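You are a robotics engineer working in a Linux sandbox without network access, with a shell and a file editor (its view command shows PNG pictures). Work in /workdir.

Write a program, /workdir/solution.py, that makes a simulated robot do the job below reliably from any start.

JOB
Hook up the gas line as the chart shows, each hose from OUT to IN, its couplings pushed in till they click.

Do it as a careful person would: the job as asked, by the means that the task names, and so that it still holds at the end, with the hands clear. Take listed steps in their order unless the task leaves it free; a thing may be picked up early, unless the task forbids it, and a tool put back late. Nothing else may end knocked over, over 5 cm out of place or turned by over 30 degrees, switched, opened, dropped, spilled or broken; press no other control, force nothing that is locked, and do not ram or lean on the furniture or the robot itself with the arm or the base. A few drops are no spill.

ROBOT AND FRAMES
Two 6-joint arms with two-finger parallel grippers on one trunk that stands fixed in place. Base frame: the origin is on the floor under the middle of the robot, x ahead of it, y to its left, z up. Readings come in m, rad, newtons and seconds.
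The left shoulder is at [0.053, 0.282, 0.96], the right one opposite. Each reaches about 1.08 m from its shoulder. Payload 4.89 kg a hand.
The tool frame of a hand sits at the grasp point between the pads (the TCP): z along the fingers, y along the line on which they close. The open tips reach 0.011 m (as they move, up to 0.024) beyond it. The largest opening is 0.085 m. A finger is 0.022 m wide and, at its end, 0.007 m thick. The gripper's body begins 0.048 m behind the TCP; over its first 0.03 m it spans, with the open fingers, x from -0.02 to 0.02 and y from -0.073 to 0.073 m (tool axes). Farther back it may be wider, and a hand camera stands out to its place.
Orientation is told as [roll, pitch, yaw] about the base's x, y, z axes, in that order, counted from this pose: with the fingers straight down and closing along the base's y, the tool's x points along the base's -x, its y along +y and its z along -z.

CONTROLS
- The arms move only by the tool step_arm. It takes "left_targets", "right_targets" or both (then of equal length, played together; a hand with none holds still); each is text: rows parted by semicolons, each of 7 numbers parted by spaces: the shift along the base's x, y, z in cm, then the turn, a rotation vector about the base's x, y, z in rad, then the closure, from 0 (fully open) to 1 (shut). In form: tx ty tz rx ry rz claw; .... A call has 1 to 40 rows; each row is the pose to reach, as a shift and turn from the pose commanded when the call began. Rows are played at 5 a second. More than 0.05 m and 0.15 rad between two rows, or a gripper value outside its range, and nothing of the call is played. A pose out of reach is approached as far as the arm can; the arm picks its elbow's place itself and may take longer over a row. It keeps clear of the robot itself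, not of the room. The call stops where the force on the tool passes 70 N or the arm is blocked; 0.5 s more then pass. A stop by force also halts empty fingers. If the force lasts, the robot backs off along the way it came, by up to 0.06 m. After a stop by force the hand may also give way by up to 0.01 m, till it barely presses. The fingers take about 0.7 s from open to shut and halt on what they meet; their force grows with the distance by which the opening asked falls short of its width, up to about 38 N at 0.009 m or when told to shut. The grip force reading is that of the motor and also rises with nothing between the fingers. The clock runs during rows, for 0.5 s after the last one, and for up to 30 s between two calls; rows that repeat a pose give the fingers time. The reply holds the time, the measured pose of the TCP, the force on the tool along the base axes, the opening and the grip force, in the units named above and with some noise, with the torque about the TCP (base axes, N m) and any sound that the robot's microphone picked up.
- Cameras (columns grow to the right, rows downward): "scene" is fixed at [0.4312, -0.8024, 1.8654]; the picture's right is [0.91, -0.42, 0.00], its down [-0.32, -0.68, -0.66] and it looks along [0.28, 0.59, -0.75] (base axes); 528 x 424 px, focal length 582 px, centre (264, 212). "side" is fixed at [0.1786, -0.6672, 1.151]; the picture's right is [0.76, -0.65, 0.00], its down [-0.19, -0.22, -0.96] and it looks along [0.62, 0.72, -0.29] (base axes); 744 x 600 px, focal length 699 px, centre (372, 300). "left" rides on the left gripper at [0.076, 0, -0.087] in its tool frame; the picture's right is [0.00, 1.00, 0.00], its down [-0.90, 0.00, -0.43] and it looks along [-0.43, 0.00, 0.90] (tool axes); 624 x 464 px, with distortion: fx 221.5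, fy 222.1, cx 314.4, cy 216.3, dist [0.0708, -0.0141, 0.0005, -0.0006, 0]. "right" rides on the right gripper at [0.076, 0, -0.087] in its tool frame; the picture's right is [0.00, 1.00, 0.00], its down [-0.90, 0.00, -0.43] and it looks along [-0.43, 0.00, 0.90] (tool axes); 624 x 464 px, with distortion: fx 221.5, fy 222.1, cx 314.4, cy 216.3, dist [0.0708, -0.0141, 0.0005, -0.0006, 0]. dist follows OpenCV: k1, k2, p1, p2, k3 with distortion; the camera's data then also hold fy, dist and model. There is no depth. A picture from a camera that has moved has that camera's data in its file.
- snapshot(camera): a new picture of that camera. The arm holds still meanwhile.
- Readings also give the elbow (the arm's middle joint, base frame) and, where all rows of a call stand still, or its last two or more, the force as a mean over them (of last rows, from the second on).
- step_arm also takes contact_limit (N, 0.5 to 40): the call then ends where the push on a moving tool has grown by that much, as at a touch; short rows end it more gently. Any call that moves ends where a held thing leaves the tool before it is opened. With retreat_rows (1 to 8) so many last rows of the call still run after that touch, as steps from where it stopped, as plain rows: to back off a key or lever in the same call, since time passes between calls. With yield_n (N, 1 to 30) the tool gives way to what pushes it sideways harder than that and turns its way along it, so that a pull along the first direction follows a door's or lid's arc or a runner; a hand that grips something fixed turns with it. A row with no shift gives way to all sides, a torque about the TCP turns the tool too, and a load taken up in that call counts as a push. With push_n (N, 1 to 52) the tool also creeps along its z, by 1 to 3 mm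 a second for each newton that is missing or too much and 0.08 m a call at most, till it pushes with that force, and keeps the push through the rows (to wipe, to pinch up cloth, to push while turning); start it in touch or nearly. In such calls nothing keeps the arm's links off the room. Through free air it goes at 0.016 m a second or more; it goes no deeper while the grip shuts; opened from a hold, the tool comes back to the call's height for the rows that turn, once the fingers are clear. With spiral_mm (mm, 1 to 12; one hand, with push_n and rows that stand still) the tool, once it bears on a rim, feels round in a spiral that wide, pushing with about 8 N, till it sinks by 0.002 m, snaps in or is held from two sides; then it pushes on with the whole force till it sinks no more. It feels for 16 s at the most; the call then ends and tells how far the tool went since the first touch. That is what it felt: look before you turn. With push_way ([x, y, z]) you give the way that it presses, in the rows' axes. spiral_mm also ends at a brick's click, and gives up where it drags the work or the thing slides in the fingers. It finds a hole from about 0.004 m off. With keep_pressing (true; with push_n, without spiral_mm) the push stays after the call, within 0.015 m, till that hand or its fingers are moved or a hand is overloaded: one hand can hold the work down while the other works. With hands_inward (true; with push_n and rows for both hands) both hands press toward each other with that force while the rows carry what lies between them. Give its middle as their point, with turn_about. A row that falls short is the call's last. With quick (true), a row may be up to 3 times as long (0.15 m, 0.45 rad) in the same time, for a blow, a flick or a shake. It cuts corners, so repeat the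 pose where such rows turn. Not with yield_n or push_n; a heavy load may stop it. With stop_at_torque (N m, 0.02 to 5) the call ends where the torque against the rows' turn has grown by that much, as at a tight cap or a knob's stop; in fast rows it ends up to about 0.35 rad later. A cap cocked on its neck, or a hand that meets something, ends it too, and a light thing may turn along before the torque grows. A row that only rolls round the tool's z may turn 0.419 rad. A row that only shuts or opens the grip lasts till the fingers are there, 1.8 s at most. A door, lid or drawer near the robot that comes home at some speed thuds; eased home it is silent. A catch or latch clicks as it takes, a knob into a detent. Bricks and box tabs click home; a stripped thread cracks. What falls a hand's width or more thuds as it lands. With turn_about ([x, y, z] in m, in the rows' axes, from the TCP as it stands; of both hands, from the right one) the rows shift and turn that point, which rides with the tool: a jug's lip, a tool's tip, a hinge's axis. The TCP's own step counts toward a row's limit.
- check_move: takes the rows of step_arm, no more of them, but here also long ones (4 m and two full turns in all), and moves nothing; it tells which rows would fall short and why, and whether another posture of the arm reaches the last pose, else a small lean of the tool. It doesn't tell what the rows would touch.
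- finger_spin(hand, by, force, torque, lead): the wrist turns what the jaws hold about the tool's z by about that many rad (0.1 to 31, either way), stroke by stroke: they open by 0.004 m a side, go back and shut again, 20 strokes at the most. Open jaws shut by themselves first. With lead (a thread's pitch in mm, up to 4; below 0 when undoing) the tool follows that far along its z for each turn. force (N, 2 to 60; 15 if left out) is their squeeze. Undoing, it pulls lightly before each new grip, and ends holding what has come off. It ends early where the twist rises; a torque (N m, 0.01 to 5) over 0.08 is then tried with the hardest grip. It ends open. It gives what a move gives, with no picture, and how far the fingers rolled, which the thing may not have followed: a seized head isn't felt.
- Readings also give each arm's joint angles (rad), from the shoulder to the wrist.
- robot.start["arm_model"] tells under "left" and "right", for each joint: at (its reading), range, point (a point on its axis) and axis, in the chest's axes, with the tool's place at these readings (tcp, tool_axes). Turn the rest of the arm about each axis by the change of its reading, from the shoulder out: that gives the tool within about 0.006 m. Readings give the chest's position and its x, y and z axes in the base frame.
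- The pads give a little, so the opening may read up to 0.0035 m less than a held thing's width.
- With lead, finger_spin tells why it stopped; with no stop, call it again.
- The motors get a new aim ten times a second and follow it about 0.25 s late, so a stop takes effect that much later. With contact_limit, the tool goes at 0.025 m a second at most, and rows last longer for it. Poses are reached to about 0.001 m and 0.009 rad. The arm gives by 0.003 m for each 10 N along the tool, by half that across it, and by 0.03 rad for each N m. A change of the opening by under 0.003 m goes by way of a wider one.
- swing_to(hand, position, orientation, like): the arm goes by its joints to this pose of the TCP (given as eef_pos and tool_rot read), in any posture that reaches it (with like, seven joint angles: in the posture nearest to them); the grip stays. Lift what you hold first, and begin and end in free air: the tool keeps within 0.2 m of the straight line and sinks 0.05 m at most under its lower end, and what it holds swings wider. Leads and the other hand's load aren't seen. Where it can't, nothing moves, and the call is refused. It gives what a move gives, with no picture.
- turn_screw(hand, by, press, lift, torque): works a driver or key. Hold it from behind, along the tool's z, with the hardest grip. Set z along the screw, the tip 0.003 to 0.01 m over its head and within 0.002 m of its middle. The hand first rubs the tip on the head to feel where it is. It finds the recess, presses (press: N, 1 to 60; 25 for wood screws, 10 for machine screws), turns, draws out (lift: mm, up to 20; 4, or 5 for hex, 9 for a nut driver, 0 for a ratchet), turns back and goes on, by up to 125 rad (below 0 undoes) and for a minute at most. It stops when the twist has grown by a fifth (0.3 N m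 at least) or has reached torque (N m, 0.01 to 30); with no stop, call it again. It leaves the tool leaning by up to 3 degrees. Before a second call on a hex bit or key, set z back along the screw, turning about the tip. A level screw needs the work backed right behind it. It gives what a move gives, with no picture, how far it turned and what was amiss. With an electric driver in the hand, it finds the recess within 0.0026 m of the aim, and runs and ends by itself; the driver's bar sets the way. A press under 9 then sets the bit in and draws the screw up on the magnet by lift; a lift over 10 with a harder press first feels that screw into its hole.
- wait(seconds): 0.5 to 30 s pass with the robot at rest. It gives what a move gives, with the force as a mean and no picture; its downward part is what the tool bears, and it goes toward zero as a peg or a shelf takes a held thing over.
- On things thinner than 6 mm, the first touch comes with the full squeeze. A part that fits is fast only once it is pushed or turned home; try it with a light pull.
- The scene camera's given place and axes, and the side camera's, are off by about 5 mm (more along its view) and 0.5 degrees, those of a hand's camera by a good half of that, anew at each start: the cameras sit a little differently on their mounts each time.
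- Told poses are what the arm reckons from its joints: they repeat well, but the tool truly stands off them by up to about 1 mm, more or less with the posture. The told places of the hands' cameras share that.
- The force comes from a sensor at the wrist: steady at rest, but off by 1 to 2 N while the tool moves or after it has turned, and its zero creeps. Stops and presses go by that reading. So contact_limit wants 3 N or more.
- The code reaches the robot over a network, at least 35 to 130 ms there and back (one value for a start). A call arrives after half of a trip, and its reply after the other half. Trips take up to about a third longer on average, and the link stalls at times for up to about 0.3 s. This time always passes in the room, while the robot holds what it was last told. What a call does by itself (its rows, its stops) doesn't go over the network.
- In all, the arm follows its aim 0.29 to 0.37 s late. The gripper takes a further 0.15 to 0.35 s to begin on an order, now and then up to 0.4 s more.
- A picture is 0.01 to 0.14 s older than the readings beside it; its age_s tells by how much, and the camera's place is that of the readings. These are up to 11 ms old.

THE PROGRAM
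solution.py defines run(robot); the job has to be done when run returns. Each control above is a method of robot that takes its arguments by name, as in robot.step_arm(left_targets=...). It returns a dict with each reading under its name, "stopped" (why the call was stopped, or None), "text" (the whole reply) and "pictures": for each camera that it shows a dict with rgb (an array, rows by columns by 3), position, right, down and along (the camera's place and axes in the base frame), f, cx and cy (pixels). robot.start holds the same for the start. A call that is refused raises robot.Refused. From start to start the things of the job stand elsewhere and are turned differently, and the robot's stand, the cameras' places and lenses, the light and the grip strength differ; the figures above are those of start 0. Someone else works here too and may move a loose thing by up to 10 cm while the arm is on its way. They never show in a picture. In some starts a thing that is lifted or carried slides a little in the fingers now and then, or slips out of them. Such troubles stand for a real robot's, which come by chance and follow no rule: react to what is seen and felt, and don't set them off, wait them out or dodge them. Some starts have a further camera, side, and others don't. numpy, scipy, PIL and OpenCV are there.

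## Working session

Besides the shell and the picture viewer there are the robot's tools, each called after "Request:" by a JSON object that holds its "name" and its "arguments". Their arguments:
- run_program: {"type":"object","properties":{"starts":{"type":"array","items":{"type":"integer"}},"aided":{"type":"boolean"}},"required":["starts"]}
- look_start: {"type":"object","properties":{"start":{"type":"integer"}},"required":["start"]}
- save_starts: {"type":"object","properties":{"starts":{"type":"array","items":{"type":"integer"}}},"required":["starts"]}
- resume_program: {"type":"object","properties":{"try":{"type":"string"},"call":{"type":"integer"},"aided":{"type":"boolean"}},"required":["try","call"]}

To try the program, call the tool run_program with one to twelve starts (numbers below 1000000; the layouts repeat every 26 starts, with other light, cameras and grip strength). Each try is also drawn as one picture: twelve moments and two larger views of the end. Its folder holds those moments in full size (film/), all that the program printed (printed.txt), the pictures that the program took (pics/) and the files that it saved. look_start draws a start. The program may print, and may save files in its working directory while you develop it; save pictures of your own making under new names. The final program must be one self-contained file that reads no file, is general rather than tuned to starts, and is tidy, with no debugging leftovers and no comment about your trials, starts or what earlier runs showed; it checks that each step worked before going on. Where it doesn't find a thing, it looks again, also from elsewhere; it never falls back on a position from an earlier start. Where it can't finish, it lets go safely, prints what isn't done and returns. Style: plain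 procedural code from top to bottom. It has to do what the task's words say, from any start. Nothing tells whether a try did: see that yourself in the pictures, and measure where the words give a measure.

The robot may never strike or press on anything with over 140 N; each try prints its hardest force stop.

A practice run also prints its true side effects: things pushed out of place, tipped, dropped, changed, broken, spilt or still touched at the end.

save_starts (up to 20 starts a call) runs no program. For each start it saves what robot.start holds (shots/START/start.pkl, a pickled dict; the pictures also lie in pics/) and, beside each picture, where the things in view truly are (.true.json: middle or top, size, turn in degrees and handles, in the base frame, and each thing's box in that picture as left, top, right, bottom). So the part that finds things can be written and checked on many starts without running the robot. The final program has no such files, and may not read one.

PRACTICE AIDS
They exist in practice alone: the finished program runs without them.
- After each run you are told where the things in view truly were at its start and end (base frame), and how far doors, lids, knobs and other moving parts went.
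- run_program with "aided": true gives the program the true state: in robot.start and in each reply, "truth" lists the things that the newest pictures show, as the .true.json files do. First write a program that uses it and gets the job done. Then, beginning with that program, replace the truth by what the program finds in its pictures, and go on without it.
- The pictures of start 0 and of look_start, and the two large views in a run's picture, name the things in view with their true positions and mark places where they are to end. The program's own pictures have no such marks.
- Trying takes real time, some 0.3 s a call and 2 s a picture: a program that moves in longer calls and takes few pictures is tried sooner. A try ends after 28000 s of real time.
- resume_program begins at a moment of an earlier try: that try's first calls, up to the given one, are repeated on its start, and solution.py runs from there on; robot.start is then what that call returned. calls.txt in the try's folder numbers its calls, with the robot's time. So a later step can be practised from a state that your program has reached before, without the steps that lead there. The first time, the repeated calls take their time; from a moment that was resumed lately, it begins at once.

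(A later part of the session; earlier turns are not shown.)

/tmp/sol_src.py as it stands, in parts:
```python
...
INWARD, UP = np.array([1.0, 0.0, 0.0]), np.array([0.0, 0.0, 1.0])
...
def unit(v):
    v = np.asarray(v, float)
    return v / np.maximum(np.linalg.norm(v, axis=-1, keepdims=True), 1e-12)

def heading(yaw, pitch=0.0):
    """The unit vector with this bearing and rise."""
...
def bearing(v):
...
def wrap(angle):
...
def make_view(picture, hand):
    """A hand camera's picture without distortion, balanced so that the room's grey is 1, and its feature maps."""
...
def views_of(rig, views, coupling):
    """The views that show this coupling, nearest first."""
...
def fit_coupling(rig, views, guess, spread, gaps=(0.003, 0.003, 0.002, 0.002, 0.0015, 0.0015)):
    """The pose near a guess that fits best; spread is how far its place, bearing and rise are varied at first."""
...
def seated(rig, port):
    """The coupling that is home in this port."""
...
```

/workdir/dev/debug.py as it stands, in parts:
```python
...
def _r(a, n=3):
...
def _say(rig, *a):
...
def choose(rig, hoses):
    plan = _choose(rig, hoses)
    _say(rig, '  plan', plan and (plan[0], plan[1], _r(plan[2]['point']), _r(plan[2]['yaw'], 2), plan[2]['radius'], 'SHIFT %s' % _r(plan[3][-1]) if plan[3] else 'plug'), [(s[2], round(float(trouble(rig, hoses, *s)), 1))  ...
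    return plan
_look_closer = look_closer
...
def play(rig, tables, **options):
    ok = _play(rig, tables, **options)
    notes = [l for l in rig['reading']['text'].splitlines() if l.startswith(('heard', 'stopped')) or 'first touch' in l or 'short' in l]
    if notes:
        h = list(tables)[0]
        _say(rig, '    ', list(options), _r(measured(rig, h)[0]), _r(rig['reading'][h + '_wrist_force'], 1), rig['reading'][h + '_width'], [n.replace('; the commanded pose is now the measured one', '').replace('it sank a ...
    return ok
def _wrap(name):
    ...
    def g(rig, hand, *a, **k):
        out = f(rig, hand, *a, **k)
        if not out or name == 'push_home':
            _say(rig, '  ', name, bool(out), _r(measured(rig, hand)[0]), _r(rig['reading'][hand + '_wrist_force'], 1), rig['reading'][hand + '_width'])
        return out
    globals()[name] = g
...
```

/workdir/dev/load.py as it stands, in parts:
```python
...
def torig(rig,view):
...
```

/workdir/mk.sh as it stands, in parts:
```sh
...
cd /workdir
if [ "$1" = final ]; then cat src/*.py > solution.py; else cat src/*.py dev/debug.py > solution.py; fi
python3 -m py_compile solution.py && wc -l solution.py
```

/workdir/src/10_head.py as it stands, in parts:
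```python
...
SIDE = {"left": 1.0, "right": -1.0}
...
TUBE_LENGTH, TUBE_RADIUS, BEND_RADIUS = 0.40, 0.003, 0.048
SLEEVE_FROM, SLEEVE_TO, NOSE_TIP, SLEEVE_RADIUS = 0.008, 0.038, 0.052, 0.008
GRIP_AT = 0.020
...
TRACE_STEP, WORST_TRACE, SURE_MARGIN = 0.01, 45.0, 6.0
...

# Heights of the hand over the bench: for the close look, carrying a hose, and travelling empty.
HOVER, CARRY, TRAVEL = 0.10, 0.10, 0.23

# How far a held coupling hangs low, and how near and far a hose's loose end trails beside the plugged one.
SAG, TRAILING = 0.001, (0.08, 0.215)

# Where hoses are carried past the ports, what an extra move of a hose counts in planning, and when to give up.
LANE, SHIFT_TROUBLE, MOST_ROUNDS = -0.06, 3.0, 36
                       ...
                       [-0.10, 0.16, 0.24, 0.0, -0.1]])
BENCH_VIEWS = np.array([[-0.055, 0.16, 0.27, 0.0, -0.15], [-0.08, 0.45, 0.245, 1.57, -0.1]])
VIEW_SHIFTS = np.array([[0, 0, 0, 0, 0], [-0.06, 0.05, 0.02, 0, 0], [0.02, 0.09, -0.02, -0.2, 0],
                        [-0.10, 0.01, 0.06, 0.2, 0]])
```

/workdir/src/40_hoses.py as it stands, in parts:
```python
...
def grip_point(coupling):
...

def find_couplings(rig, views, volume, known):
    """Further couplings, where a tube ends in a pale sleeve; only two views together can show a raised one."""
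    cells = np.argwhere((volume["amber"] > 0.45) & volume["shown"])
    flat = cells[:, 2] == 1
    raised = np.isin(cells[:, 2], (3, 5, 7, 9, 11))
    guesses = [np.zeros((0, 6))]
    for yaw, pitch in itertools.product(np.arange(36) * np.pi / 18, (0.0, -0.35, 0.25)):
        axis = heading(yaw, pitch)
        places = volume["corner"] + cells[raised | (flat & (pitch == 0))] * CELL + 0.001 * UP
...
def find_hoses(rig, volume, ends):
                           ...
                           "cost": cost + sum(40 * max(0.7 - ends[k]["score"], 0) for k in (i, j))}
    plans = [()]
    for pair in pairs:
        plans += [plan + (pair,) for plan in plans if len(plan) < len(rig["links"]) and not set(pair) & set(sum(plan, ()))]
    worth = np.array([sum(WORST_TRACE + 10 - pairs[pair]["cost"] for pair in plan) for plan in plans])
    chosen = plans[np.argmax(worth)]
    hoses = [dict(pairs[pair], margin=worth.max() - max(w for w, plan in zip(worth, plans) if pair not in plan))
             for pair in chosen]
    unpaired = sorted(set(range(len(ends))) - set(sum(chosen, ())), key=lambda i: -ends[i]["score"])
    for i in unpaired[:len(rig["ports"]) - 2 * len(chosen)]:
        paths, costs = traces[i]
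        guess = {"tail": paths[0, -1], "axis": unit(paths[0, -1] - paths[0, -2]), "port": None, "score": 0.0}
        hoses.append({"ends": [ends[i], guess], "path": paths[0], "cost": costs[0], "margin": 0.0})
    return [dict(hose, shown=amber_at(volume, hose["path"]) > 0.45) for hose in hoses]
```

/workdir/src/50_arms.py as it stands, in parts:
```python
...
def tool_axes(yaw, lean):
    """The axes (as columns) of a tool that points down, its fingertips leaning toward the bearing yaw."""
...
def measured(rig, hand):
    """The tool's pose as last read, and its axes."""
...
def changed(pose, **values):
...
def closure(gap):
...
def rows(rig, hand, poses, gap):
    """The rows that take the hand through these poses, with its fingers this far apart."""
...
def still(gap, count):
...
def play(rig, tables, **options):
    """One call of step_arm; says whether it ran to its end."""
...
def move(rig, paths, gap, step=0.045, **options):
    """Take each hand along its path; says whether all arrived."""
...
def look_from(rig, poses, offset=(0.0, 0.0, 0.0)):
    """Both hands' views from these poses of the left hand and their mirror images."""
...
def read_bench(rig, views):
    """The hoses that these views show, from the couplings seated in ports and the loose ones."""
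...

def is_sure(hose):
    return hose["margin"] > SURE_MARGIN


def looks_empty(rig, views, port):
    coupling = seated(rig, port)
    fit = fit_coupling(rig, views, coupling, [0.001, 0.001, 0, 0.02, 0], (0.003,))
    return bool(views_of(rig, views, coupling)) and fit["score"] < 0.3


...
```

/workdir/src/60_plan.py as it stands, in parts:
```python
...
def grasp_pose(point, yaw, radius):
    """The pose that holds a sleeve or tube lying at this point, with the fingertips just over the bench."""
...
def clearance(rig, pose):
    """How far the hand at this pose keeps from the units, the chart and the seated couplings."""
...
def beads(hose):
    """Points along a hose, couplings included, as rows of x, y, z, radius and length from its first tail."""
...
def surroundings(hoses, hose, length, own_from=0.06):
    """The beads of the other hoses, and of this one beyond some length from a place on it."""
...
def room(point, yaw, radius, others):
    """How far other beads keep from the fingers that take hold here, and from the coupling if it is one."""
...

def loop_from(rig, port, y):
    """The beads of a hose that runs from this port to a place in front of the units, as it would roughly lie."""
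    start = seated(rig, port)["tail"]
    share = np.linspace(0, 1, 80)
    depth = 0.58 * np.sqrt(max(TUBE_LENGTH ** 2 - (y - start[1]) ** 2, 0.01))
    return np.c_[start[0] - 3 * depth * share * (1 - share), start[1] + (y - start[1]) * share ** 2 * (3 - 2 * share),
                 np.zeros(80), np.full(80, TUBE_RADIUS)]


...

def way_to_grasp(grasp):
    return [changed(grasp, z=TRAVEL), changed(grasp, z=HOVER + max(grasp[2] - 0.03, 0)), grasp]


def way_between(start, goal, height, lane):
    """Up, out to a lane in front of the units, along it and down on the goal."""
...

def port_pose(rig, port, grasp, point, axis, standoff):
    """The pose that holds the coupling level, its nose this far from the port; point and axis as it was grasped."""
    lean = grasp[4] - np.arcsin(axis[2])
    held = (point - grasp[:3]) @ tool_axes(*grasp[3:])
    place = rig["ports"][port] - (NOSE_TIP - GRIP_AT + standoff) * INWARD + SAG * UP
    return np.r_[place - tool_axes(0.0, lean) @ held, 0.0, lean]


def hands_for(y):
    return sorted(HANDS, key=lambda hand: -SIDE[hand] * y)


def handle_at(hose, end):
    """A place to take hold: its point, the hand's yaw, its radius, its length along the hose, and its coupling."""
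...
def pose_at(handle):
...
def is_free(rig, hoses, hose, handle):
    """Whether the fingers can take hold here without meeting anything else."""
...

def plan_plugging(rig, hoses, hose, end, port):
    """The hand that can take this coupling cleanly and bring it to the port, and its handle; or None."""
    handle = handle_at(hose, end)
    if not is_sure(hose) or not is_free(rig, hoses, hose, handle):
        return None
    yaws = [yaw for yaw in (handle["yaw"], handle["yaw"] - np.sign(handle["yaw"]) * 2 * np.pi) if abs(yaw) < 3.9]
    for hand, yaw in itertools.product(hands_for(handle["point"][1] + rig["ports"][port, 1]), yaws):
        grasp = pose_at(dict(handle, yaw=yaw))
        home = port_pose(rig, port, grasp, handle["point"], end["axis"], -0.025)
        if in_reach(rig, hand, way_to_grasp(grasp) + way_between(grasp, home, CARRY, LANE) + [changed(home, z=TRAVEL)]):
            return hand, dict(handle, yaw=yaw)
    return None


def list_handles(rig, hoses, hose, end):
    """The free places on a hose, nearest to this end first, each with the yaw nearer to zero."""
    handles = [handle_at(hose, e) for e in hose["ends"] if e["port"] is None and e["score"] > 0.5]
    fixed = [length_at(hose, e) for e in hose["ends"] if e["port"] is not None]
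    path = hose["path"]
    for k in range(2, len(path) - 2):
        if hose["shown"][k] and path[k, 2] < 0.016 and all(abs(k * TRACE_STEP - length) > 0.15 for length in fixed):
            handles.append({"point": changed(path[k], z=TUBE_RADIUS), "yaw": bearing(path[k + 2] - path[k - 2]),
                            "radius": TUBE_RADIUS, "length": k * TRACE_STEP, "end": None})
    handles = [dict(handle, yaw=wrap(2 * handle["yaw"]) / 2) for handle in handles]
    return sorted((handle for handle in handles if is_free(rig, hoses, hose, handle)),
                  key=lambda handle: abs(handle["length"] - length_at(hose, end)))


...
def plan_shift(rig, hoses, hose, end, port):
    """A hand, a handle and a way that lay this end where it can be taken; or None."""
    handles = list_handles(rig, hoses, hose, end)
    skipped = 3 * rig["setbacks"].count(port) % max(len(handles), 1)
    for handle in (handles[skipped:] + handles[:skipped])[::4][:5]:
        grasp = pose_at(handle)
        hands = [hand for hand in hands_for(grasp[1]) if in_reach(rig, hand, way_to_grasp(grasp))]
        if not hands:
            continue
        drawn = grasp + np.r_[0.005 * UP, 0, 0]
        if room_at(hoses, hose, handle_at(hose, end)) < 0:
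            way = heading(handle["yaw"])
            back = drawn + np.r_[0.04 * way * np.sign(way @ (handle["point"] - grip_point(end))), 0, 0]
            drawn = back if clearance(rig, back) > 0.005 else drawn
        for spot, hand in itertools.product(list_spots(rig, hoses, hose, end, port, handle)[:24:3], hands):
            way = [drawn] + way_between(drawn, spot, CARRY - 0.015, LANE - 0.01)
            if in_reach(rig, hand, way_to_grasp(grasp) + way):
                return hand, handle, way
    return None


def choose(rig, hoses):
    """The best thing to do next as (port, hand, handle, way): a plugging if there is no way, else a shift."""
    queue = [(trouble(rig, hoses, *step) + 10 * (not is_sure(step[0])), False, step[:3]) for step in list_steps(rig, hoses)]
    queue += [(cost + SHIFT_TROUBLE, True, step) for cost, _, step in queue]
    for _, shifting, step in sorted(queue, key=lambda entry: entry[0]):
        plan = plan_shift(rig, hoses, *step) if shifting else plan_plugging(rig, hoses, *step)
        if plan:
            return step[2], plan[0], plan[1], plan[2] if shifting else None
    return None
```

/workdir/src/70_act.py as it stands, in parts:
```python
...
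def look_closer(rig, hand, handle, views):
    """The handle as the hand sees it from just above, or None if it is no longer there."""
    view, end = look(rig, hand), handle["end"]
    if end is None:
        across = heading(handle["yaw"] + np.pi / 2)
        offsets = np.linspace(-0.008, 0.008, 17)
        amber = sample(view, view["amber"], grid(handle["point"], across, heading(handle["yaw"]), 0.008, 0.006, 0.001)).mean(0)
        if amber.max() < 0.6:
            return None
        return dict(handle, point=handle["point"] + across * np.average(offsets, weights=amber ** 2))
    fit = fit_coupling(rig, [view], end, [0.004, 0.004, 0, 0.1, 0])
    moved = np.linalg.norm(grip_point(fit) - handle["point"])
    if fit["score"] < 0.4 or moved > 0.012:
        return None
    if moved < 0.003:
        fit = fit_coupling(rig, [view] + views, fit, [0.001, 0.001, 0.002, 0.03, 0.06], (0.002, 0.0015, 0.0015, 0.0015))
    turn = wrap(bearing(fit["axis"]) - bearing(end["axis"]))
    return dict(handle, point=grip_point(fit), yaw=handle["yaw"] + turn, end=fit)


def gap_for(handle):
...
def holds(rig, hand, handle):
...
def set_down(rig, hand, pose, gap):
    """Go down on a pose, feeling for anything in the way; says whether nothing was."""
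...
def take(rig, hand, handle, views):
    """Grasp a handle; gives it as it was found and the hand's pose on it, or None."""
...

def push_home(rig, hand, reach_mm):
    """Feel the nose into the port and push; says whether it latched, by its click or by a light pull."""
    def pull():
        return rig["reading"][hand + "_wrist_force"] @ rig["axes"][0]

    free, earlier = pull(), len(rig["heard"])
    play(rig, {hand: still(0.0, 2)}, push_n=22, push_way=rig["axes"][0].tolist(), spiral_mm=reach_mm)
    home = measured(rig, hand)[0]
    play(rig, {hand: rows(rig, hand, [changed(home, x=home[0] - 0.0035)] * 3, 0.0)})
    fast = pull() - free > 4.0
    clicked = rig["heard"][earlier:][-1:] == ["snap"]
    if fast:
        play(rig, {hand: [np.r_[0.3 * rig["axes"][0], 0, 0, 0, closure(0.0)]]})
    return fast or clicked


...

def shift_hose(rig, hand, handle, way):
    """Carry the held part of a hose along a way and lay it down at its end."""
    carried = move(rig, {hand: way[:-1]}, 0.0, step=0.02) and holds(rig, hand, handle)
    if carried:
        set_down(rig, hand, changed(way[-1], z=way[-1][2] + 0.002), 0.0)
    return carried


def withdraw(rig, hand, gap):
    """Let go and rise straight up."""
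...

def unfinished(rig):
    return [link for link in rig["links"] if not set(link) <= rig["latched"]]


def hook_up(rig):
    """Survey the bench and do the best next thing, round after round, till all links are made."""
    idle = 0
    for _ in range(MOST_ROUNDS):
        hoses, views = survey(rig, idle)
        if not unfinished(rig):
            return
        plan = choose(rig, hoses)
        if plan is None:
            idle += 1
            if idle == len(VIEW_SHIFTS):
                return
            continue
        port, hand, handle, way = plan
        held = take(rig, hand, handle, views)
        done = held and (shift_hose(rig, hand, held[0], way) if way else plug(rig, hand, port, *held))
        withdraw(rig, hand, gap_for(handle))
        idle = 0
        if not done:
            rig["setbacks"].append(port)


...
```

View /workdir/v/a.png

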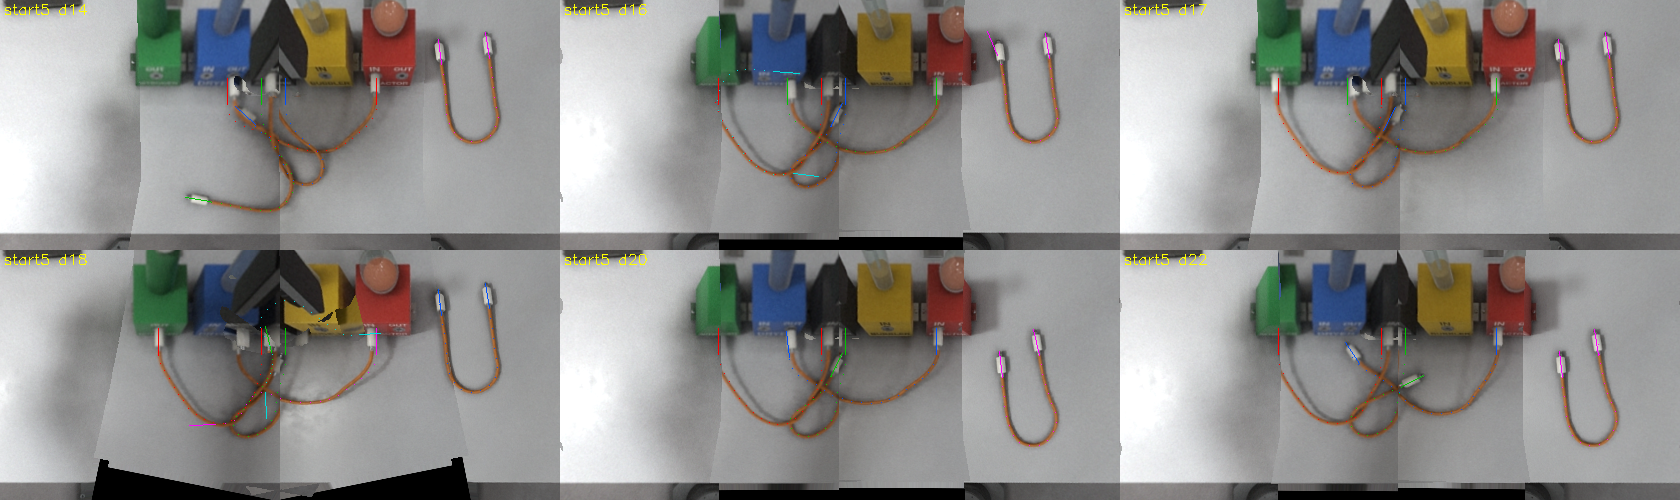

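```bash
cd /workdir && cut -c1-260 runs/011_start5/log.txt | sed -n 1,12p | grep "push_"; python3 - <<'E'
import pickle,glob,numpy as np
for f in sorted(glob.glob('runs/011_start5/d*.pkl'))[:22]:
    D=pickle.load(open(f,'rb')); rig=D['rig']
    out=set()
    for h,p,T in D['raw']:
        for t in T or []:
            if t['name']=='hose coupling':
                q=rig['axes']@(np.array(t['centre'])-rig['origin'])
                for k in (2,6):
                  if np.linalg.norm(q-rig['ports'][k])<0.03: out.add((k,)+tuple(np.round((q-rig['ports'][k])*1000).tolist())+(t['yaw'],t['tilt']))
    print(f[-14:],round(D['time']),rig['heard'],sorted(out))
E
grep -n "" runs/011_start5/calls.txt | sed -n 120,140p | tr '\n' ';'
```

```text
56      ['push_n', 'push_way', 'spiral_mm'] [-0.02, -0.191, 0.065, -0.001, 0.079] [-1.6, 0.0, 0.5] 0.0157 ['the right tool went since the first touch: [0.0113, 0.0001, 0.0039]', 'heard: snap', 'stopped in row 2 (right hand): sank']
58    push_home True [-0.02, -0.191, 0.065, -0.002, 0.076] [0.5, -0.2, 0.7] 0.0157
106      ['push_n', 'push_way', 'spiral_mm'] [-0.026, 0.105, 0.066, 0.016, 0.148] [-2.1, 0.3, 0.4] 0.0157 ['the left tool went since the first touch: [0.0096, -0.0001, 0.005]', 'stopped in row 2 (left hand): sank']
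108    push_home True [-0.026, 0.105, 0.067, 0.018, 0.143] [-2.9, 1.0, 0.8] 0.0157
d01_survey.pkl 17 [] []
d02_survey.pkl 27 [] []
/d03_close.pkl 36 [] []
d04_survey.pkl 69 ['snap'] [(6, -13.0, 1.0, -0.0, -90.0, 90)]
d05_survey.pkl 79 ['snap'] [(6, -13.0, 1.0, -0.0, -90.0, 90)]
/d06_close.pkl 86 ['snap'] [(6, -13.0, 1.0, -0.0, -90.0, 90)]
d07_survey.pkl 119 ['snap'] [(2, -18.0, -1.0, -0.0, -87.0, 91), (6, -13.0, 1.0, -0.0, -90.0, 90)]
d08_survey.pkl 129 ['snap'] [(2, -18.0, -1.0, -0.0, -87.0, 91), (6, -13.0, 1.0, -0.0, -90.0, 90)]
/d09_close.pkl 138 ['snap'] [(2, -18.0, -1.0, -0.0, -87.0, 91), (6, -13.0, 1.0, -0.0, -90.0, 90)]
d10_survey.pkl 170 ['snap', 'snap'] [(2, -18.0, -1.0, -0.0, -87.0, 91), (6, -13.0, 1.0, -0.0, -90.0, 90)]
d11_survey.pkl 180 ['snap', 'snap'] [(2, -18.0, -1.0, -0.0, -87.0, 91), (6, -13.0, 1.0, -0.0, -90.0, 90)]
/d12_close.pkl 186 ['snap', 'snap'] [(2, -18.0, -1.0, -0.0, -87.0, 91), (6, -13.0, 1.0, -0.0, -90.0, 90)]
d13_survey.pkl 218 ['snap', 'snap', 'snap'] [(2, -18.0, -1.0, -0.0, -87.0, 91), (6, -13.0, 1.0, -0.0, -91.0, 90)]
d14_survey.pkl 228 ['snap', 'snap', 'snap'] [(2, -18.0, -1.0, -0.0, -87.0, 91), (6, -13.0, 1.0, -0.0, -91.0, 90)]
/d15_close.pkl 233 ['snap', 'snap', 'snap'] [(2, -18.0, -1.0, -0.0, -87.0, 91), (6, -13.0, 1.0, -0.0, -91.0, 90)]
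d16_survey.pkl 265 ['snap', 'snap', 'snap', 'snap'] [(2, -18.0, -1.0, -0.0, -87.0, 91), (6, -13.0, 1.0, -0.0, -91.0, 90)]
d17_survey.pkl 275 ['snap', 'snap', 'snap', 'snap'] [(2, -18.0, -1.0, -0.0, -87.0, 91), (6, -13.0, 1.0, -0.0, -91.0, 90)]
d18_survey.pkl 286 [] [(2, -18.0, -1.0, -0.0, -87.0, 91), (6, -13.0, 1.0, -0.0, -91.0, 90)]
/d19_close.pkl 294 [] [(2, -18.0, -1.0, -0.0, -87.0, 91), (6, -13.0, 1.0, -0.0, -91.0, 90)]
d20_survey.pkl 317 [] [(2, -18.0, -1.0, -0.0, -87.0, 91), (6, -13.0, 1.0, -0.0, -91.0, 90)]
/d21_close.pkl 325 [] [(2, -18.0, -1.0, -0.0, -87.0, 91), (6, -13.0, 1.0, -0.0, -91.0, 90)]
d22_survey.pkl 395 [] [(6, -13.0, 1.0, -0.0, -91.0, 90)]
120:120 223.9 s step_arm;121:121 224.0 s snapshot;122:122 224.2 s snapshot;123:123 227.5 s step_arm;124:124 227.6 s snapshot;125:125 227.8 s snapshot;126:126 230.2 s check_move;127:127 233.3 s step_arm;128:128 233.4 s snapshot;129:129 234.8 s step_arm;130:130 237.1 s step_arm;131:131 239.2 s step_arm;132:132 243.2 s step_arm;133:133 245.7 s step_arm;134:134 251.9 s step_arm;135:135 253.2 s step_arm;136:136 254.1 s step_arm;137:137 256.2 s step_arm;138:138 258.1 s step_arm;139:139 261.4 s step_arm;140:140 261.6 s snapshot;
```

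```bash
cd /workdir && cat > dev/t_close.py <<'E'
exec(open('dev/load.py').read())
rowsx=[]
for a in sys.argv[1:]:
  for f in sorted(glob.glob('runs/'+a+'*/d*_close.pkl')):
    D=pickle.load(open(f,'rb')); rig=D['rig']; new=D['new']
    if not new or not new['end'] or not D['raw'][0][2]: continue
    T=[t for t in D['raw'][0][2] if t['name']=='hose coupling']
    mid=lambda e:e['tail']+0.026*e['axis']
    P=np.array([rig['axes']@(np.array(t['centre'])-rig['origin']) for t in T]); k=np.argmin(np.linalg.norm(P-mid(new['end']),axis=1))
    o=[]
    for e in (D['handle']['end'],new['end']):
        d=(mid(e)-P[k])*1000; ax=heading(bearing(e['axis']))
        o+=[d@ax,d@np.cross(UP,ax),d[2],np.degrees(np.arcsin(e['axis'][2]))]
    rowsx.append(o+[P[k][2]*1000,T[k]['tilt'],np.degrees(wrap(2*(bearing(new['end']['axis'])-np.radians(T[k]['yaw']+90)))/2)])
    r=rowsx[-1]
    if abs(r[7])>4 or abs(r[6])>1.5 or T[k]['tilt']!=90 or abs(r[5])>1.2: print(f[9:-10],np.round(r,1).tolist())
R=np.array(rowsx); print(len(R),'mean',R.mean(0).round(1),'std',R.std(0).round(1))
E
python3 dev/t_close.py 011
```

```text
start1/d20 [0.1, -2.1, -0.0, -10.2, -0.1, -0.6, -1.4, -10.4, 10.9, 78.0, 0.2]
start1/d37 [0.4, -0.6, 0.1, -4.8, 0.2, -0.6, -0.2, -4.8, 9.9, 84.0, 0.6]
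start16/d04 [-0.2, -0.6, 1.6, 1.2, -0.2, -0.4, 1.6, 1.0, 6.8, 90.0, 0.4]
start16/d08 [-0.9, -0.6, 1.2, 0.0, -0.5, -0.1, 1.7, -0.1, 6.8, 90.0, 0.7]
start2/d06 [0.0, -1.0, 1.2, 2.4, 0.4, -1.3, 0.4, 0.2, 7.7, 90.0, 0.6]
start25/d02 [0.1, 1.2, -0.8, 0.0, -0.2, 1.8, -0.8, 0.0, 8.8, 90.0, 0.7]
start25/d15 [-1.2, 1.2, -0.8, 0.0, -0.9, 1.4, -0.5, 0.8, 8.8, 90.0, 1.2]
start25/d20 [-0.7, 1.0, -0.4, 1.3, -0.2, 1.5, -0.6, 0.5, 8.8, 90.0, 1.7]
start5/d03 [-1.4, 0.3, 0.1, 0.0, -0.3, 0.8, 2.2, 5.8, 7.9, 90.0, 1.3]
start5/d06 [-0.4, -0.6, 0.2, 0.2, -0.1, -0.4, 2.0, 5.4, 7.9, 90.0, -0.5]
start5/d21 [0.1, -0.3, 1.8, 5.6, 0.0, 0.1, 0.8, 1.4, 41.9, 91.0, 2.9]
start5/d42 [-1.0, -1.2, 0.4, -7.2, -0.3, 0.4, 0.1, -7.1, 9.9, 81.0, -1.5]
start5/d46 [-0.6, -0.8, -0.5, -10.4, -0.2, 0.2, 0.0, -9.9, 10.9, 79.0, -2.0]
start5/d48 [-0.0, 0.4, -0.3, -6.3, 0.4, 0.7, -0.4, -5.9, 9.9, 82.0, 1.2]
66 mean [-0.5 -0.3  0.3 -0.4 -0.3  0.1  0.3 -0.2  8.6 89.3  0.3] std [0.7 0.6 0.7 2.7 0.5 0.7 0.8 2.5 4.2 2.5 0.9]
```

```bash
cd /workdir && cat dev/t_seat.py; cat > dev/t_seat.py <<'E'
exec(open('dev/load.py').read())
S={0:[],1:[]}; hid=[]
for a in sys.argv[1:]:
  for f in sorted(glob.glob('runs/'+a+'*/d*_survey.pkl'))[::2]:
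    D=pickle.load(open(f,'rb')); rig=D['rig']; views=[torig(rig,make_view(p,h)) for h,p,t in D['raw']]
    P=np.array([rig['axes']@(np.array(t['centre'])-rig['origin']) for h,p,T in D['raw'] for t in T if t['name']=='hose coupling'])
    for k in range(8):
        c=seated(rig,k); d=np.linalg.norm(P-(rig['ports'][k]-[0.0125,0,0]),axis=1).min()
        if not views_of(rig,views,c): hid.append(k); continue
        s=fit_coupling(rig, views, c, [0.001, 0.001, 0, 0.02, 0], (0.003,))['score']
        S[int(d<0.003)].append(s)
        if (d<0.003 and s<0.45) or (d>=0.003 and s>0.25): print(f[9:-11],k,round(s,2),round(d*1000),len(views_of(rig,views,c)),end='; ')
print(); print('hidden',np.bincount(hid,minlength=8))
for k in S: print(k,len(S[k]),np.percentile(S[k],[0,1,5,50,95,99,100]).round(2))
E
python3 dev/t_seat.py 011
```

```text
exec(open('dev/load.py').read())
S=[];E=[]
for d in sys.argv[1:]:
  for f in sorted(glob.glob('runs/'+d+'/d*_survey.pkl')):
    D=pickle.load(open(f,'rb')); rig=D['rig']; views=[torig(rig,make_view(p,h)) for h,p,t in D['raw']]
    T=np.array([rig['axes']@(np.array(t['centre'])-rig['origin']) for h,p,tr in D['raw'] for t in tr or [] if t['name']=='hose coupling'])
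    for k,p in enumerate(rig['ports']):
        c=seated(rig,k); n=len(views_of(rig,views,c))
        true=np.linalg.norm(T-(p-0.012*INWARD),axis=1).min()<0.005 if len(T) else k in rig['latched']
        if n: (S if true else E).append((round(float(fit_coupling(rig, views, c, [0.001, 0.001, 0, 0.02, 0], (0.003,))["score"]),2),k,n,f[9:-11]))
print(len(S),sorted(S)[:12]); print(np.percentile([s[0] for s in S],[10,50,90])); print(len(E),sorted(E)[-8:])
start5/d10 2 0.33 6 2; start5/d13 2 0.26 6 2; start5/d16 2 0.29 6 2; 
hidden [ 0  0  0 65 70  0  0  0]
0 229 [0.   0.   0.   0.01 0.08 0.25 0.33]
1 236 [0.55 0.56 0.6  0.87 0.96 1.   1.  ]
```

```bash
cd /workdir && python3 - <<'E'
def sub(f,a,b,n=1):
    s=open(f).read(); assert s.count(a)>=1,(f,a); open(f,'w').write(s.replace(a,b,n))
def between(f,a,b,new):
    s=open(f).read(); i=s.index(a); j=s.index(b,i) if b else len(s); open(f,'w').write(s[:i]+new+s[j:])
f='src/10_head.py'
sub(f,"[[-0.055, 0.16, 0.27, 0.0, -0.15],","[[-0.04, 0.16, 0.28, 0.0, -0.15],")
sub(f,'''# Heights of the hand over the bench: for the close look, carrying a hose, and travelling empty.
HOVER, CARRY, TRAVEL = 0.10, 0.10, 0.23
''','''# Heights of the hand over the bench: for the close look, carrying a hose, travelling empty, and hoisting a hose.
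HOVER, CARRY, TRAVEL, HOIST = 0.10, 0.10, 0.23, 0.345

# Where a hose is hoisted, and how far beside the hand its other end then comes to lie.
HOIST_X, HOIST_LEADS, HANGS_BESIDE = -0.18, (0.0, 0.04, 0.08, 0.12), 0.12
''')
f='src/50_arms.py'
between(f,"def looks_empty",None,'''def looks_seated(rig, views, port):
    """Whether the port shows a coupling home in it; None if no view shows the port."""
    coupling = seated(rig, port)
    if not views_of(rig, views, coupling):
        return None
    return bool(fit_coupling(rig, views, coupling, [0.001, 0.001, 0, 0.02, 0], (0.003,))["score"] > 0.25)


def unfinished(rig):
    return [link for link in rig["links"] if not set(link) <= rig["latched"]]


def count_open(hoses):
    """How many hoses with a loose end are made out for sure."""
    return sum(is_sure(hose) and bool(loose_ends(hose)) for hose in hoses)


def survey(rig, first_shift):
    """Look over the bench, and again from elsewhere till all is made out; gives the best look's hoses and views.

    A latched port counts as open again if it looks empty in every look, or in one after a coupling was heard to pop.
    """
    looks, doubted = [], set(rig["latched"])
    for number, shift in enumerate(np.roll(VIEW_SHIFTS, -first_shift, 0)[:3]):
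        views, popped = look_from(rig, BENCH_VIEWS + shift), "pop" in rig["heard"]
        seen = {port: looks_seated(rig, views, port) for port in doubted}
        empty = {port for port in doubted if seen[port] is False}
        if empty and (popped or number == 2):
            rig["latched"] -= empty
            looks, empty = [], set()
        doubted = empty | {port for port in doubted if seen[port] is None and popped}
        looks.append((read_bench(rig, views), views))
        if not doubted and count_open(looks[-1][0]) >= len(unfinished(rig)):
            break
    rig["heard"] = []
    return max(reversed(looks), key=lambda entry: count_open(entry[0]))
''')
sub(f,'''def is_sure(hose):
    return hose["margin"] > SURE_MARGIN
''','''def is_sure(hose):
    return hose["margin"] > SURE_MARGIN


def loose_ends(hose):
    return [end for end in hose["ends"] if end["port"] is None]
''')
f='src/40_hoses.py'
sub(f,'''    unpaired = sorted(set(range(len(ends))) - set(sum(chosen, ())), key=lambda i: -ends[i]["score"])
    for i in unpaired[:len(rig["ports"]) - 2 * len(chosen)]:
        paths, costs = traces[i]
        guess = {"tail": paths[0, -1], "axis": unit(paths[0, -1] - paths[0, -2]), "port": None, "score": 0.0}
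        hoses.append(''','''    unpaired = sorted(set(range(len(ends))) - set(sum(chosen, ())), key=lambda i: (ends[i]["port"] is None, -ends[i]["score"]))
    for i in unpaired[:len(rig["ports"]) - 2 * len(chosen)]:
        paths, costs = traces[i]
        guess = {"tail": paths[0, -1], "axis": unit(paths[0, -1] - paths[0, -2]), "port": None, "score": 0.0}
        if ends[i]["port"] in finished:
            guess = seated(rig, partner_of(rig, ends[i]["port"]))
        hoses.append(''')
sub(f,'''def find_couplings(''','''def partner_of(rig, port):
    """The port at the other end of this one's link."""
    return next(sum(link) - port for link in rig["links"] if port in link)


def find_couplings(''')
f='src/60_plan.py'
between(f,"def loop_from","def way_to_grasp",'''def loop_of(rig, port):
    """The beads of the hose between this port and its partner, as it will roughly lie."""
    start, end = seated(rig, port)["tail"], seated(rig, partner_of(rig, port))["tail"]
    share = np.linspace(0, 1, 80)
    depth = 0.58 * np.sqrt(max(TUBE_LENGTH ** 2 - (end[1] - start[1]) ** 2, 0.01))
    return np.c_[start[0] - 3 * depth * share * (1 - share), start[1] + (end[1] - start[1]) * share ** 2 * (3 - 2 * share),
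                 np.zeros(80), np.full(80, TUBE_RADIUS)]


def list_steps(rig, hoses):
    """The pluggings that could come next, as (hose, end, port).

    Loose hoses go to the open links in their order from left to right, each the way round that it is bent.
    """
    side = rig["ports"][:, 1]

    def misfit(match):
        return sum((h["path"][:, 1].mean() - side[list(link)].mean()) ** 2 - is_sure(h) for h, link in match)

    steps = [(hose, end, partner_of(rig, other["port"])) for hose in hoses
             for end, other in itertools.permutations(hose["ends"]) if end["port"] is None and other["port"] is not None]
    loose = sorted((hose for hose in hoses if len(loose_ends(hose)) == 2), key=lambda hose: hose["path"][:, 1].mean())
    unused = sorted((link for link in rig["links"] if not set(link) & rig["latched"]), key=lambda link: side[list(link)].mean())
    size = min(len(loose), len(unused))
    matches = [list(zip(some, links)) for some in itertools.combinations(loose, size)
               for links in itertools.combinations(unused, size)]
    for hose, link in min(matches, key=misfit):
        turning = np.sum(wrap(np.diff(bearing(np.diff(hose["path"], axis=0)))))
        ports = sorted(link, key=lambda port: -side[port] * np.sign(turning))
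        steps += [(hose, end, port) for end, port in zip(hose["ends"], ports)]
    return steps


def hoisting_place(rig, hoses, hose, port):
    """How crowded it is where the other end of a hose hoisted for this port will lie, and the best y to hoist it at."""
    y = rig["ports"][port, 1]
    toward = np.sign(rig["ports"][partner_of(rig, port), 1] - y)
    others = surroundings(hoses, hose, 0.0, np.inf)
    places = []
    for lead in HOIST_LEADS:
        spots = np.array([(HOIST_X + dx, y + toward * (HANGS_BESIDE + 0.6 * lead)) for dx in (-0.04, 0.0, 0.04)])
        gaps = np.min(np.linalg.norm(others[:, None, :2] - spots, axis=2), 0, initial=1.0)
        places.append((3 * np.clip(1.4 - gaps / 0.05, 0, 1).mean() + lead, y + toward * lead))
    return min(places)


def trouble(rig, hoses, hose, end, port):
    """How much a plugging would hinder the later ones; a hose that is begun comes before all others."""
    cost = 0.7 * rig["setbacks"].count(port) + 10 * (not is_sure(hose))
    if partner_of(rig, port) in rig["latched"]:
        return cost - 8
    loop = loop_of(rig, port)
    for other in (h for h in hoses if h is not hose and loose_ends(h)):
        points = beads(other)[:, :2]
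        cost += 3 * np.all((points > loop[:, :2].min(0) - 0.015) & (points < loop[:, :2].max(0) + [1, 0.015]), 1).mean()
        buried = [np.clip(1.3 - room(grip_point(e), bearing(e["axis"]), SLEEVE_RADIUS, loop) / 0.015, 0, 1)
                  if is_free(rig, hoses, other, handle_at(other, e)) else 1.0 for e in loose_ends(other)]
        cost += 2 * min(buried) + sum(buried)
    return cost + hoisting_place(rig, hoses, hose, port)[0]


''')
sub(f,'''        buried = [np.clip(1.3 - room(grip_point(e), bearing(e["axis"]), SLEEVE_RADIUS, loop) / 0.015, 0, 1)
                  if is_free(rig, hoses, other, handle_at(other, e)) else 1.0 for e in loose_ends(other)]
        cost += 2 * min(buried) + sum(buried)
''','''        buried = [np.clip(1.3 - room(grip_point(e), bearing(e["axis"]), SLEEVE_RADIUS, loop) / 0.015, 0, 1)
                  for e in loose_ends(other) if clearance(rig, pose_at(handle_at(other, e))) > 0.005]
        cost += 2 * min(buried, default=0.0) + sum(buried)
''')
sub(f,'''def hands_for(y):''','''def way_to_port(grasp, handle, goal, hoist_y):
    """From a grasp to a pose at a port, first out of any port that the nose is in.

    A hose with no end plugged in is hoisted on the way. That frees it of the others and lays its other end on top.
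    """
    nose = handle["point"] + (NOSE_TIP - GRIP_AT) * handle["end"]["axis"]
    start = changed(grasp, x=grasp[0] - (nose[0] + 0.008) * (0 < nose[0] < 0.02 and nose[2] > 0.03))
    if hoist_y is None:
        return [start] + way_between(start, goal, CARRY, LANE)
    return [start, changed(start, z=CARRY), changed(start, x=HOIST_X, z=HOIST), changed(goal, x=HOIST_X, y=hoist_y, z=HOIST),
            changed(goal, x=2 * LANE, z=CARRY), changed(goal, z=CARRY), goal]


def hands_for(y):''')
between(f,"def plan_plugging","def list_handles",'''def plan_plugging(rig, hoses, hose, end, port):
    """A hand that can take this coupling cleanly and bring it to the port, its handle, and where it hoists; or None."""
    handle = handle_at(hose, end)
    if not is_sure(hose) or not is_free(rig, hoses, hose, handle):
        return None
    hoist_y = None if partner_of(rig, port) in rig["latched"] else hoisting_place(rig, hoses, hose, port)[1]
    yaws = [yaw for yaw in (handle["yaw"], handle["yaw"] - np.sign(handle["yaw"]) * 2 * np.pi) if abs(yaw) < 3.9]
    for hand, yaw in itertools.product(hands_for(handle["point"][1] + rig["ports"][port, 1]), yaws):
        grasp = pose_at(dict(handle, yaw=yaw))
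        home = port_pose(rig, port, grasp, handle, -0.025)
        if in_reach(rig, hand, way_to_grasp(grasp) + way_to_port(grasp, handle, home, hoist_y) + [changed(home, z=RETREAT)]):
            return {"hand": hand, "handle": dict(handle, yaw=yaw), "port": port, "hoist_y": hoist_y}
    return None


''')
sub(f,'''def port_pose(rig, port, grasp, point, axis, standoff):
    """The pose that holds the coupling level, its nose this far from the port; point and axis as it was grasped."""
    lean = grasp[4] - np.arcsin(axis[2])
    held = (point - grasp[:3]) @ tool_axes(*grasp[3:])
''','''def port_pose(rig, port, grasp, handle, standoff):
    """The pose that holds a coupling level, its nose this far from the port, given the pose it was grasped with."""
    lean = grasp[4] - np.arcsin(handle["end"]["axis"][2])
    held = (handle["point"] - grasp[:3]) @ tool_axes(*grasp[3:])
''')
sub(f,"                return hand, handle, way\n",'''                return {"hand": hand, "handle": handle, "port": port, "way": way}\n''')
between(f,"def choose",None,'''def choose(rig, hoses):
    """The plan for the best thing to do next: a plugging, or a shift (with a way) that makes one possible."""
    options = [(trouble(rig, hoses, *step) + extra, planner, step) for step in list_steps(rig, hoses)
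               for planner, extra in ((plan_plugging, 0.0), (plan_shift, SHIFT_TROUBLE))]
    for _, planner, step in sorted(options, key=lambda option: option[0]):
        plan = planner(rig, hoses, *step)
        if plan:
            return plan
    return None

''')
s=open(f).read().replace("changed(home, z=RETREAT)","changed(home, z=TRAVEL)"); open(f,'w').write(s)
f='src/70_act.py'
sub(f,'''    fit = fit_coupling(rig, [view], end, [0.004, 0.004, 0, 0.1, 0])
''','''    flat = handle["point"][2] < SLEEVE_RADIUS + 0.0015 and abs(end["axis"][2]) < 0.07
    if flat:
        end = dict(end, tail=changed(end["tail"], z=SLEEVE_RADIUS), axis=heading(handle["yaw"]))
    fit = fit_coupling(rig, [view], end, [0.004, 0.004, 0, 0.1, 0])
''')
sub(f,"    if moved < 0.003:\n","    if moved < 0.003 and not flat:\n")
between(f,"def push_home","def shift_hose",'''def push_home(rig, hand, ready, reach_mm):
    """Feel the nose into the port and push, rocking it if it wedges; says whether it clicked and bears a light pull."""
    def pull():
        return rig["reading"][hand + "_wrist_force"] @ rig["axes"][0]

    def clicked():
        return rig["heard"][-1:] == ["snap"]

    free, push = pull(), {"push_n": 22, "push_way": rig["axes"][0].tolist()}
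    if not clicked():
        play(rig, {hand: still(0.0, 2)}, spiral_mm=reach_mm, **push)
    here = measured(rig, hand)[0]
    if not clicked() and here[0] > ready[0] + STANDOFF + 0.004:
        rocking = [changed(here, y=ready[1] + dy, z=ready[2] + SAG + dz) for dy, dz in ROCKING]
        play(rig, {hand: rows(rig, hand, between([here] + rocking, 0.001, 1.0)[:40], 0.0)}, **push)
    if not clicked():
        return False
    home = measured(rig, hand)[0]
    play(rig, {hand: rows(rig, hand, [changed(home, x=home[0] - 0.0035)] * 3, 0.0)})
    fast = pull() - free > 3.0
    play(rig, {hand: [np.r_[0.3 * rig["axes"][0], 0, 0, 0, closure(0.0)]]})
    return fast and clicked()


def plug(rig, hand, port, handle, grasp, hoist_y):
    """Carry the held coupling to the port and latch it; if that fails, lay it down again."""
    ready = port_pose(rig, port, grasp, handle, STANDOFF)
    if move(rig, {hand: way_to_port(grasp, handle, ready, hoist_y)[:-1]}, 0.0, step=0.025):
        for reach_mm in (7, 10):
            if not holds(rig, hand, handle) or not move(rig, {hand: [ready]}, 0.0, step=0.005, contact_limit=12):
                break
            if push_home(rig, hand, ready, reach_mm):
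                rig["latched"].add(port)
                return True
    if rig["reading"][hand + "_width"] > 0.003:
        here = measured(rig, hand)[0]
        clear = changed(here, x=min(here[0], ready[0] - 0.01))
        spot = grasp_pose(changed(handle["point"], x=min(handle["point"][0], -0.08), z=SLEEVE_RADIUS), grasp[3], SLEEVE_RADIUS)
        if move(rig, {hand: [clear] + way_between(clear, spot, CARRY, LANE)[:-1]}, 0.0, step=0.025):
            set_down(rig, hand, spot, 0.0)
    return False


''')
between(f,"def unfinished","def hook_up","")
sub(f,'''        port, hand, handle, way = plan
        held = take(rig, hand, handle, views)
        done = held and (shift_hose(rig, hand, held[0], way) if way else plug(rig, hand, port, *held))
        withdraw(rig, hand, gap_for(handle))
        idle = 0
        if not done:
            rig["setbacks"].append(port)
''','''        hand, port, idle = plan["hand"], plan["port"], 0
        held = take(rig, hand, plan["handle"], views)
        if held and "way" in plan:
            shift_hose(rig, hand, held[0], plan["way"])
        elif held:
            plug(rig, hand, port, *held, plan["hoist_y"])
        withdraw(rig, hand, gap_for(plan["handle"]))
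        if port not in rig["latched"]:
            rig["setbacks"].append(port)
''')
f='src/10_head.py'
sub(f,'''# Where hoses are carried past''','''# How far from its port a nose starts, and the sideways and upward offsets through which a wedged one is rocked.
STANDOFF = 0.010
ROCKING = 0.001 * np.array([(0, 0), (0, 0), (0, -2), (2, 0), (0, 2), (-2, 0), (0, -2), (0, 0)])

# Where hoses are carried past''')
f='dev/debug.py'
between(f,"    _say(rig, '  plan'","    return plan","""    _say(rig, '  plan', plan and (plan['port'], plan['hand'], _r(plan['handle']['point']), _r(plan['handle']['yaw'], 2), plan['handle']['radius'], 'SHIFT %s' % _r(plan['way'][-1]) if 'way' in plan else 'plug %s' % (plan['hoist_y'] and round(float(plan['hoist_y'] - rig['ports'][plan['port'], 1]), 2))), [(s[2], round(float(trouble(rig, hoses, *s)), 1)) for s in list_steps(rig, hoses)])
""")
sub(f,"    if notes:\n","""    if len(tables) == 1 and len(list(tables.values())[0]) == 3 and not options:
        rig['pulled'] = rig['reading'][list(tables)[0] + '_wrist_force'][0]
    if notes or 'push_n' in options:
""")
sub(f,"_r(rig['reading'][hand + '_wrist_force'], 1), rig['reading'][hand + '_width'])\n        return out","_r(rig['reading'][hand + '_wrist_force'], 1), rig['reading'][hand + '_width'], 'pull', rig.pop('pulled', None))\n        return out")
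E
./mk.sh; cat > dev/t_plan2.py <<'E'
exec(open('dev/load.py').read())
def in_reach(rig,hand,path): return all(np.hypot(p[0]+0.869-0.053,p[1]-0.282*SIDE[hand])<0.945 for p in path)
for f in sorted(glob.glob('runs/011*/d01_survey.pkl')):
    D=pickle.load(open(f,'rb')); rig=D['rig']; hoses=D['hoses']; t=time.time()
    plan=choose(rig,hoses)
    print(f[9:17],plan['port'],plan['hand'],plan.get('hoist_y'),'way' in plan,[(s[2], round(float(trouble(rig, hoses, *s)), 1),int(is_free(rig,hoses,s[0],handle_at(*s[:2])))) for s in list_steps(rig, hoses)],round(time.time()-t,1))
E
python3 dev/t_plan2.py
```

```text
1251 solution.py
start0/d 1 left 0.15319502283750241 False [(7, 5.4, 1), (5, 3.4, 1), (2, 0.1, 1), (6, 0.0, 1), (1, 0.0, 1), (4, 0.0, 1), (3, 4.6, 1), (0, 2.7, 1)] 0.1
start1/d 4 right -0.009771001927431343 False [(5, 7.9, 1), (7, 6.9, 1), (2, 7.1, 1), (6, 7.1, 0), (4, 0.0, 1), (1, 0.0, 0), (0, 2.9, 1), (3, 1.7, 1)] 0.0
start14/ 6 right -0.19162488598852487 False [(5, 1.8, 0), (7, 3.9, 1), (6, 1.4, 1), (2, 1.4, 1), (4, 3.1, 1), (1, 5.3, 1), (3, 9.1, 0), (0, 9.2, 1)] 0.0
start16/ 4 left -0.009970609989423455 False [(5, 6.3, 1), (7, 6.1, 1), (2, 0.2, 1), (6, 0.2, 0), (1, 0.0, 0), (4, 0.0, 1), (0, 5.3, 1), (3, 6.5, 0)] 0.0
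start2/d 4 left -0.009583720949584056 False [(5, 2.0, 0), (7, 4.5, 1), (2, 4.3, 1), (6, 4.3, 1), (1, 2.3, 0), (4, 1.1, 1), (3, 6.3, 1), (0, 7.2, 1)] 0.0
start25/ 2 left 0.10544331527882857 False [(5, 1.6, 1), (7, 2.8, 1), (6, 0.0, 0), (2, 0.0, 1), (4, 3.6, 1), (1, 4.9, 0), (0, 6.2, 1), (3, 7.3, 0)] 0.0
start3/d 4 left -0.009730493299174843 False [(7, 6.9, 1), (5, 5.7, 1), (2, 3.3, 1), (6, 3.2, 0), (4, 0.0, 1), (1, 0.0, 1), (0, 7.1, 1), (3, 7.3, 1)] 0.0
start5/d 6 right -0.1917578331891028 False [(7, 13.5, 1), (5, 11.1, 0), (2, 0.3, 1), (6, 0.3, 1), (4, 1.4, 1), (1, 4.0, 1), (3, 5.5, 0), (0, 5.4, 1)] 0.0
```

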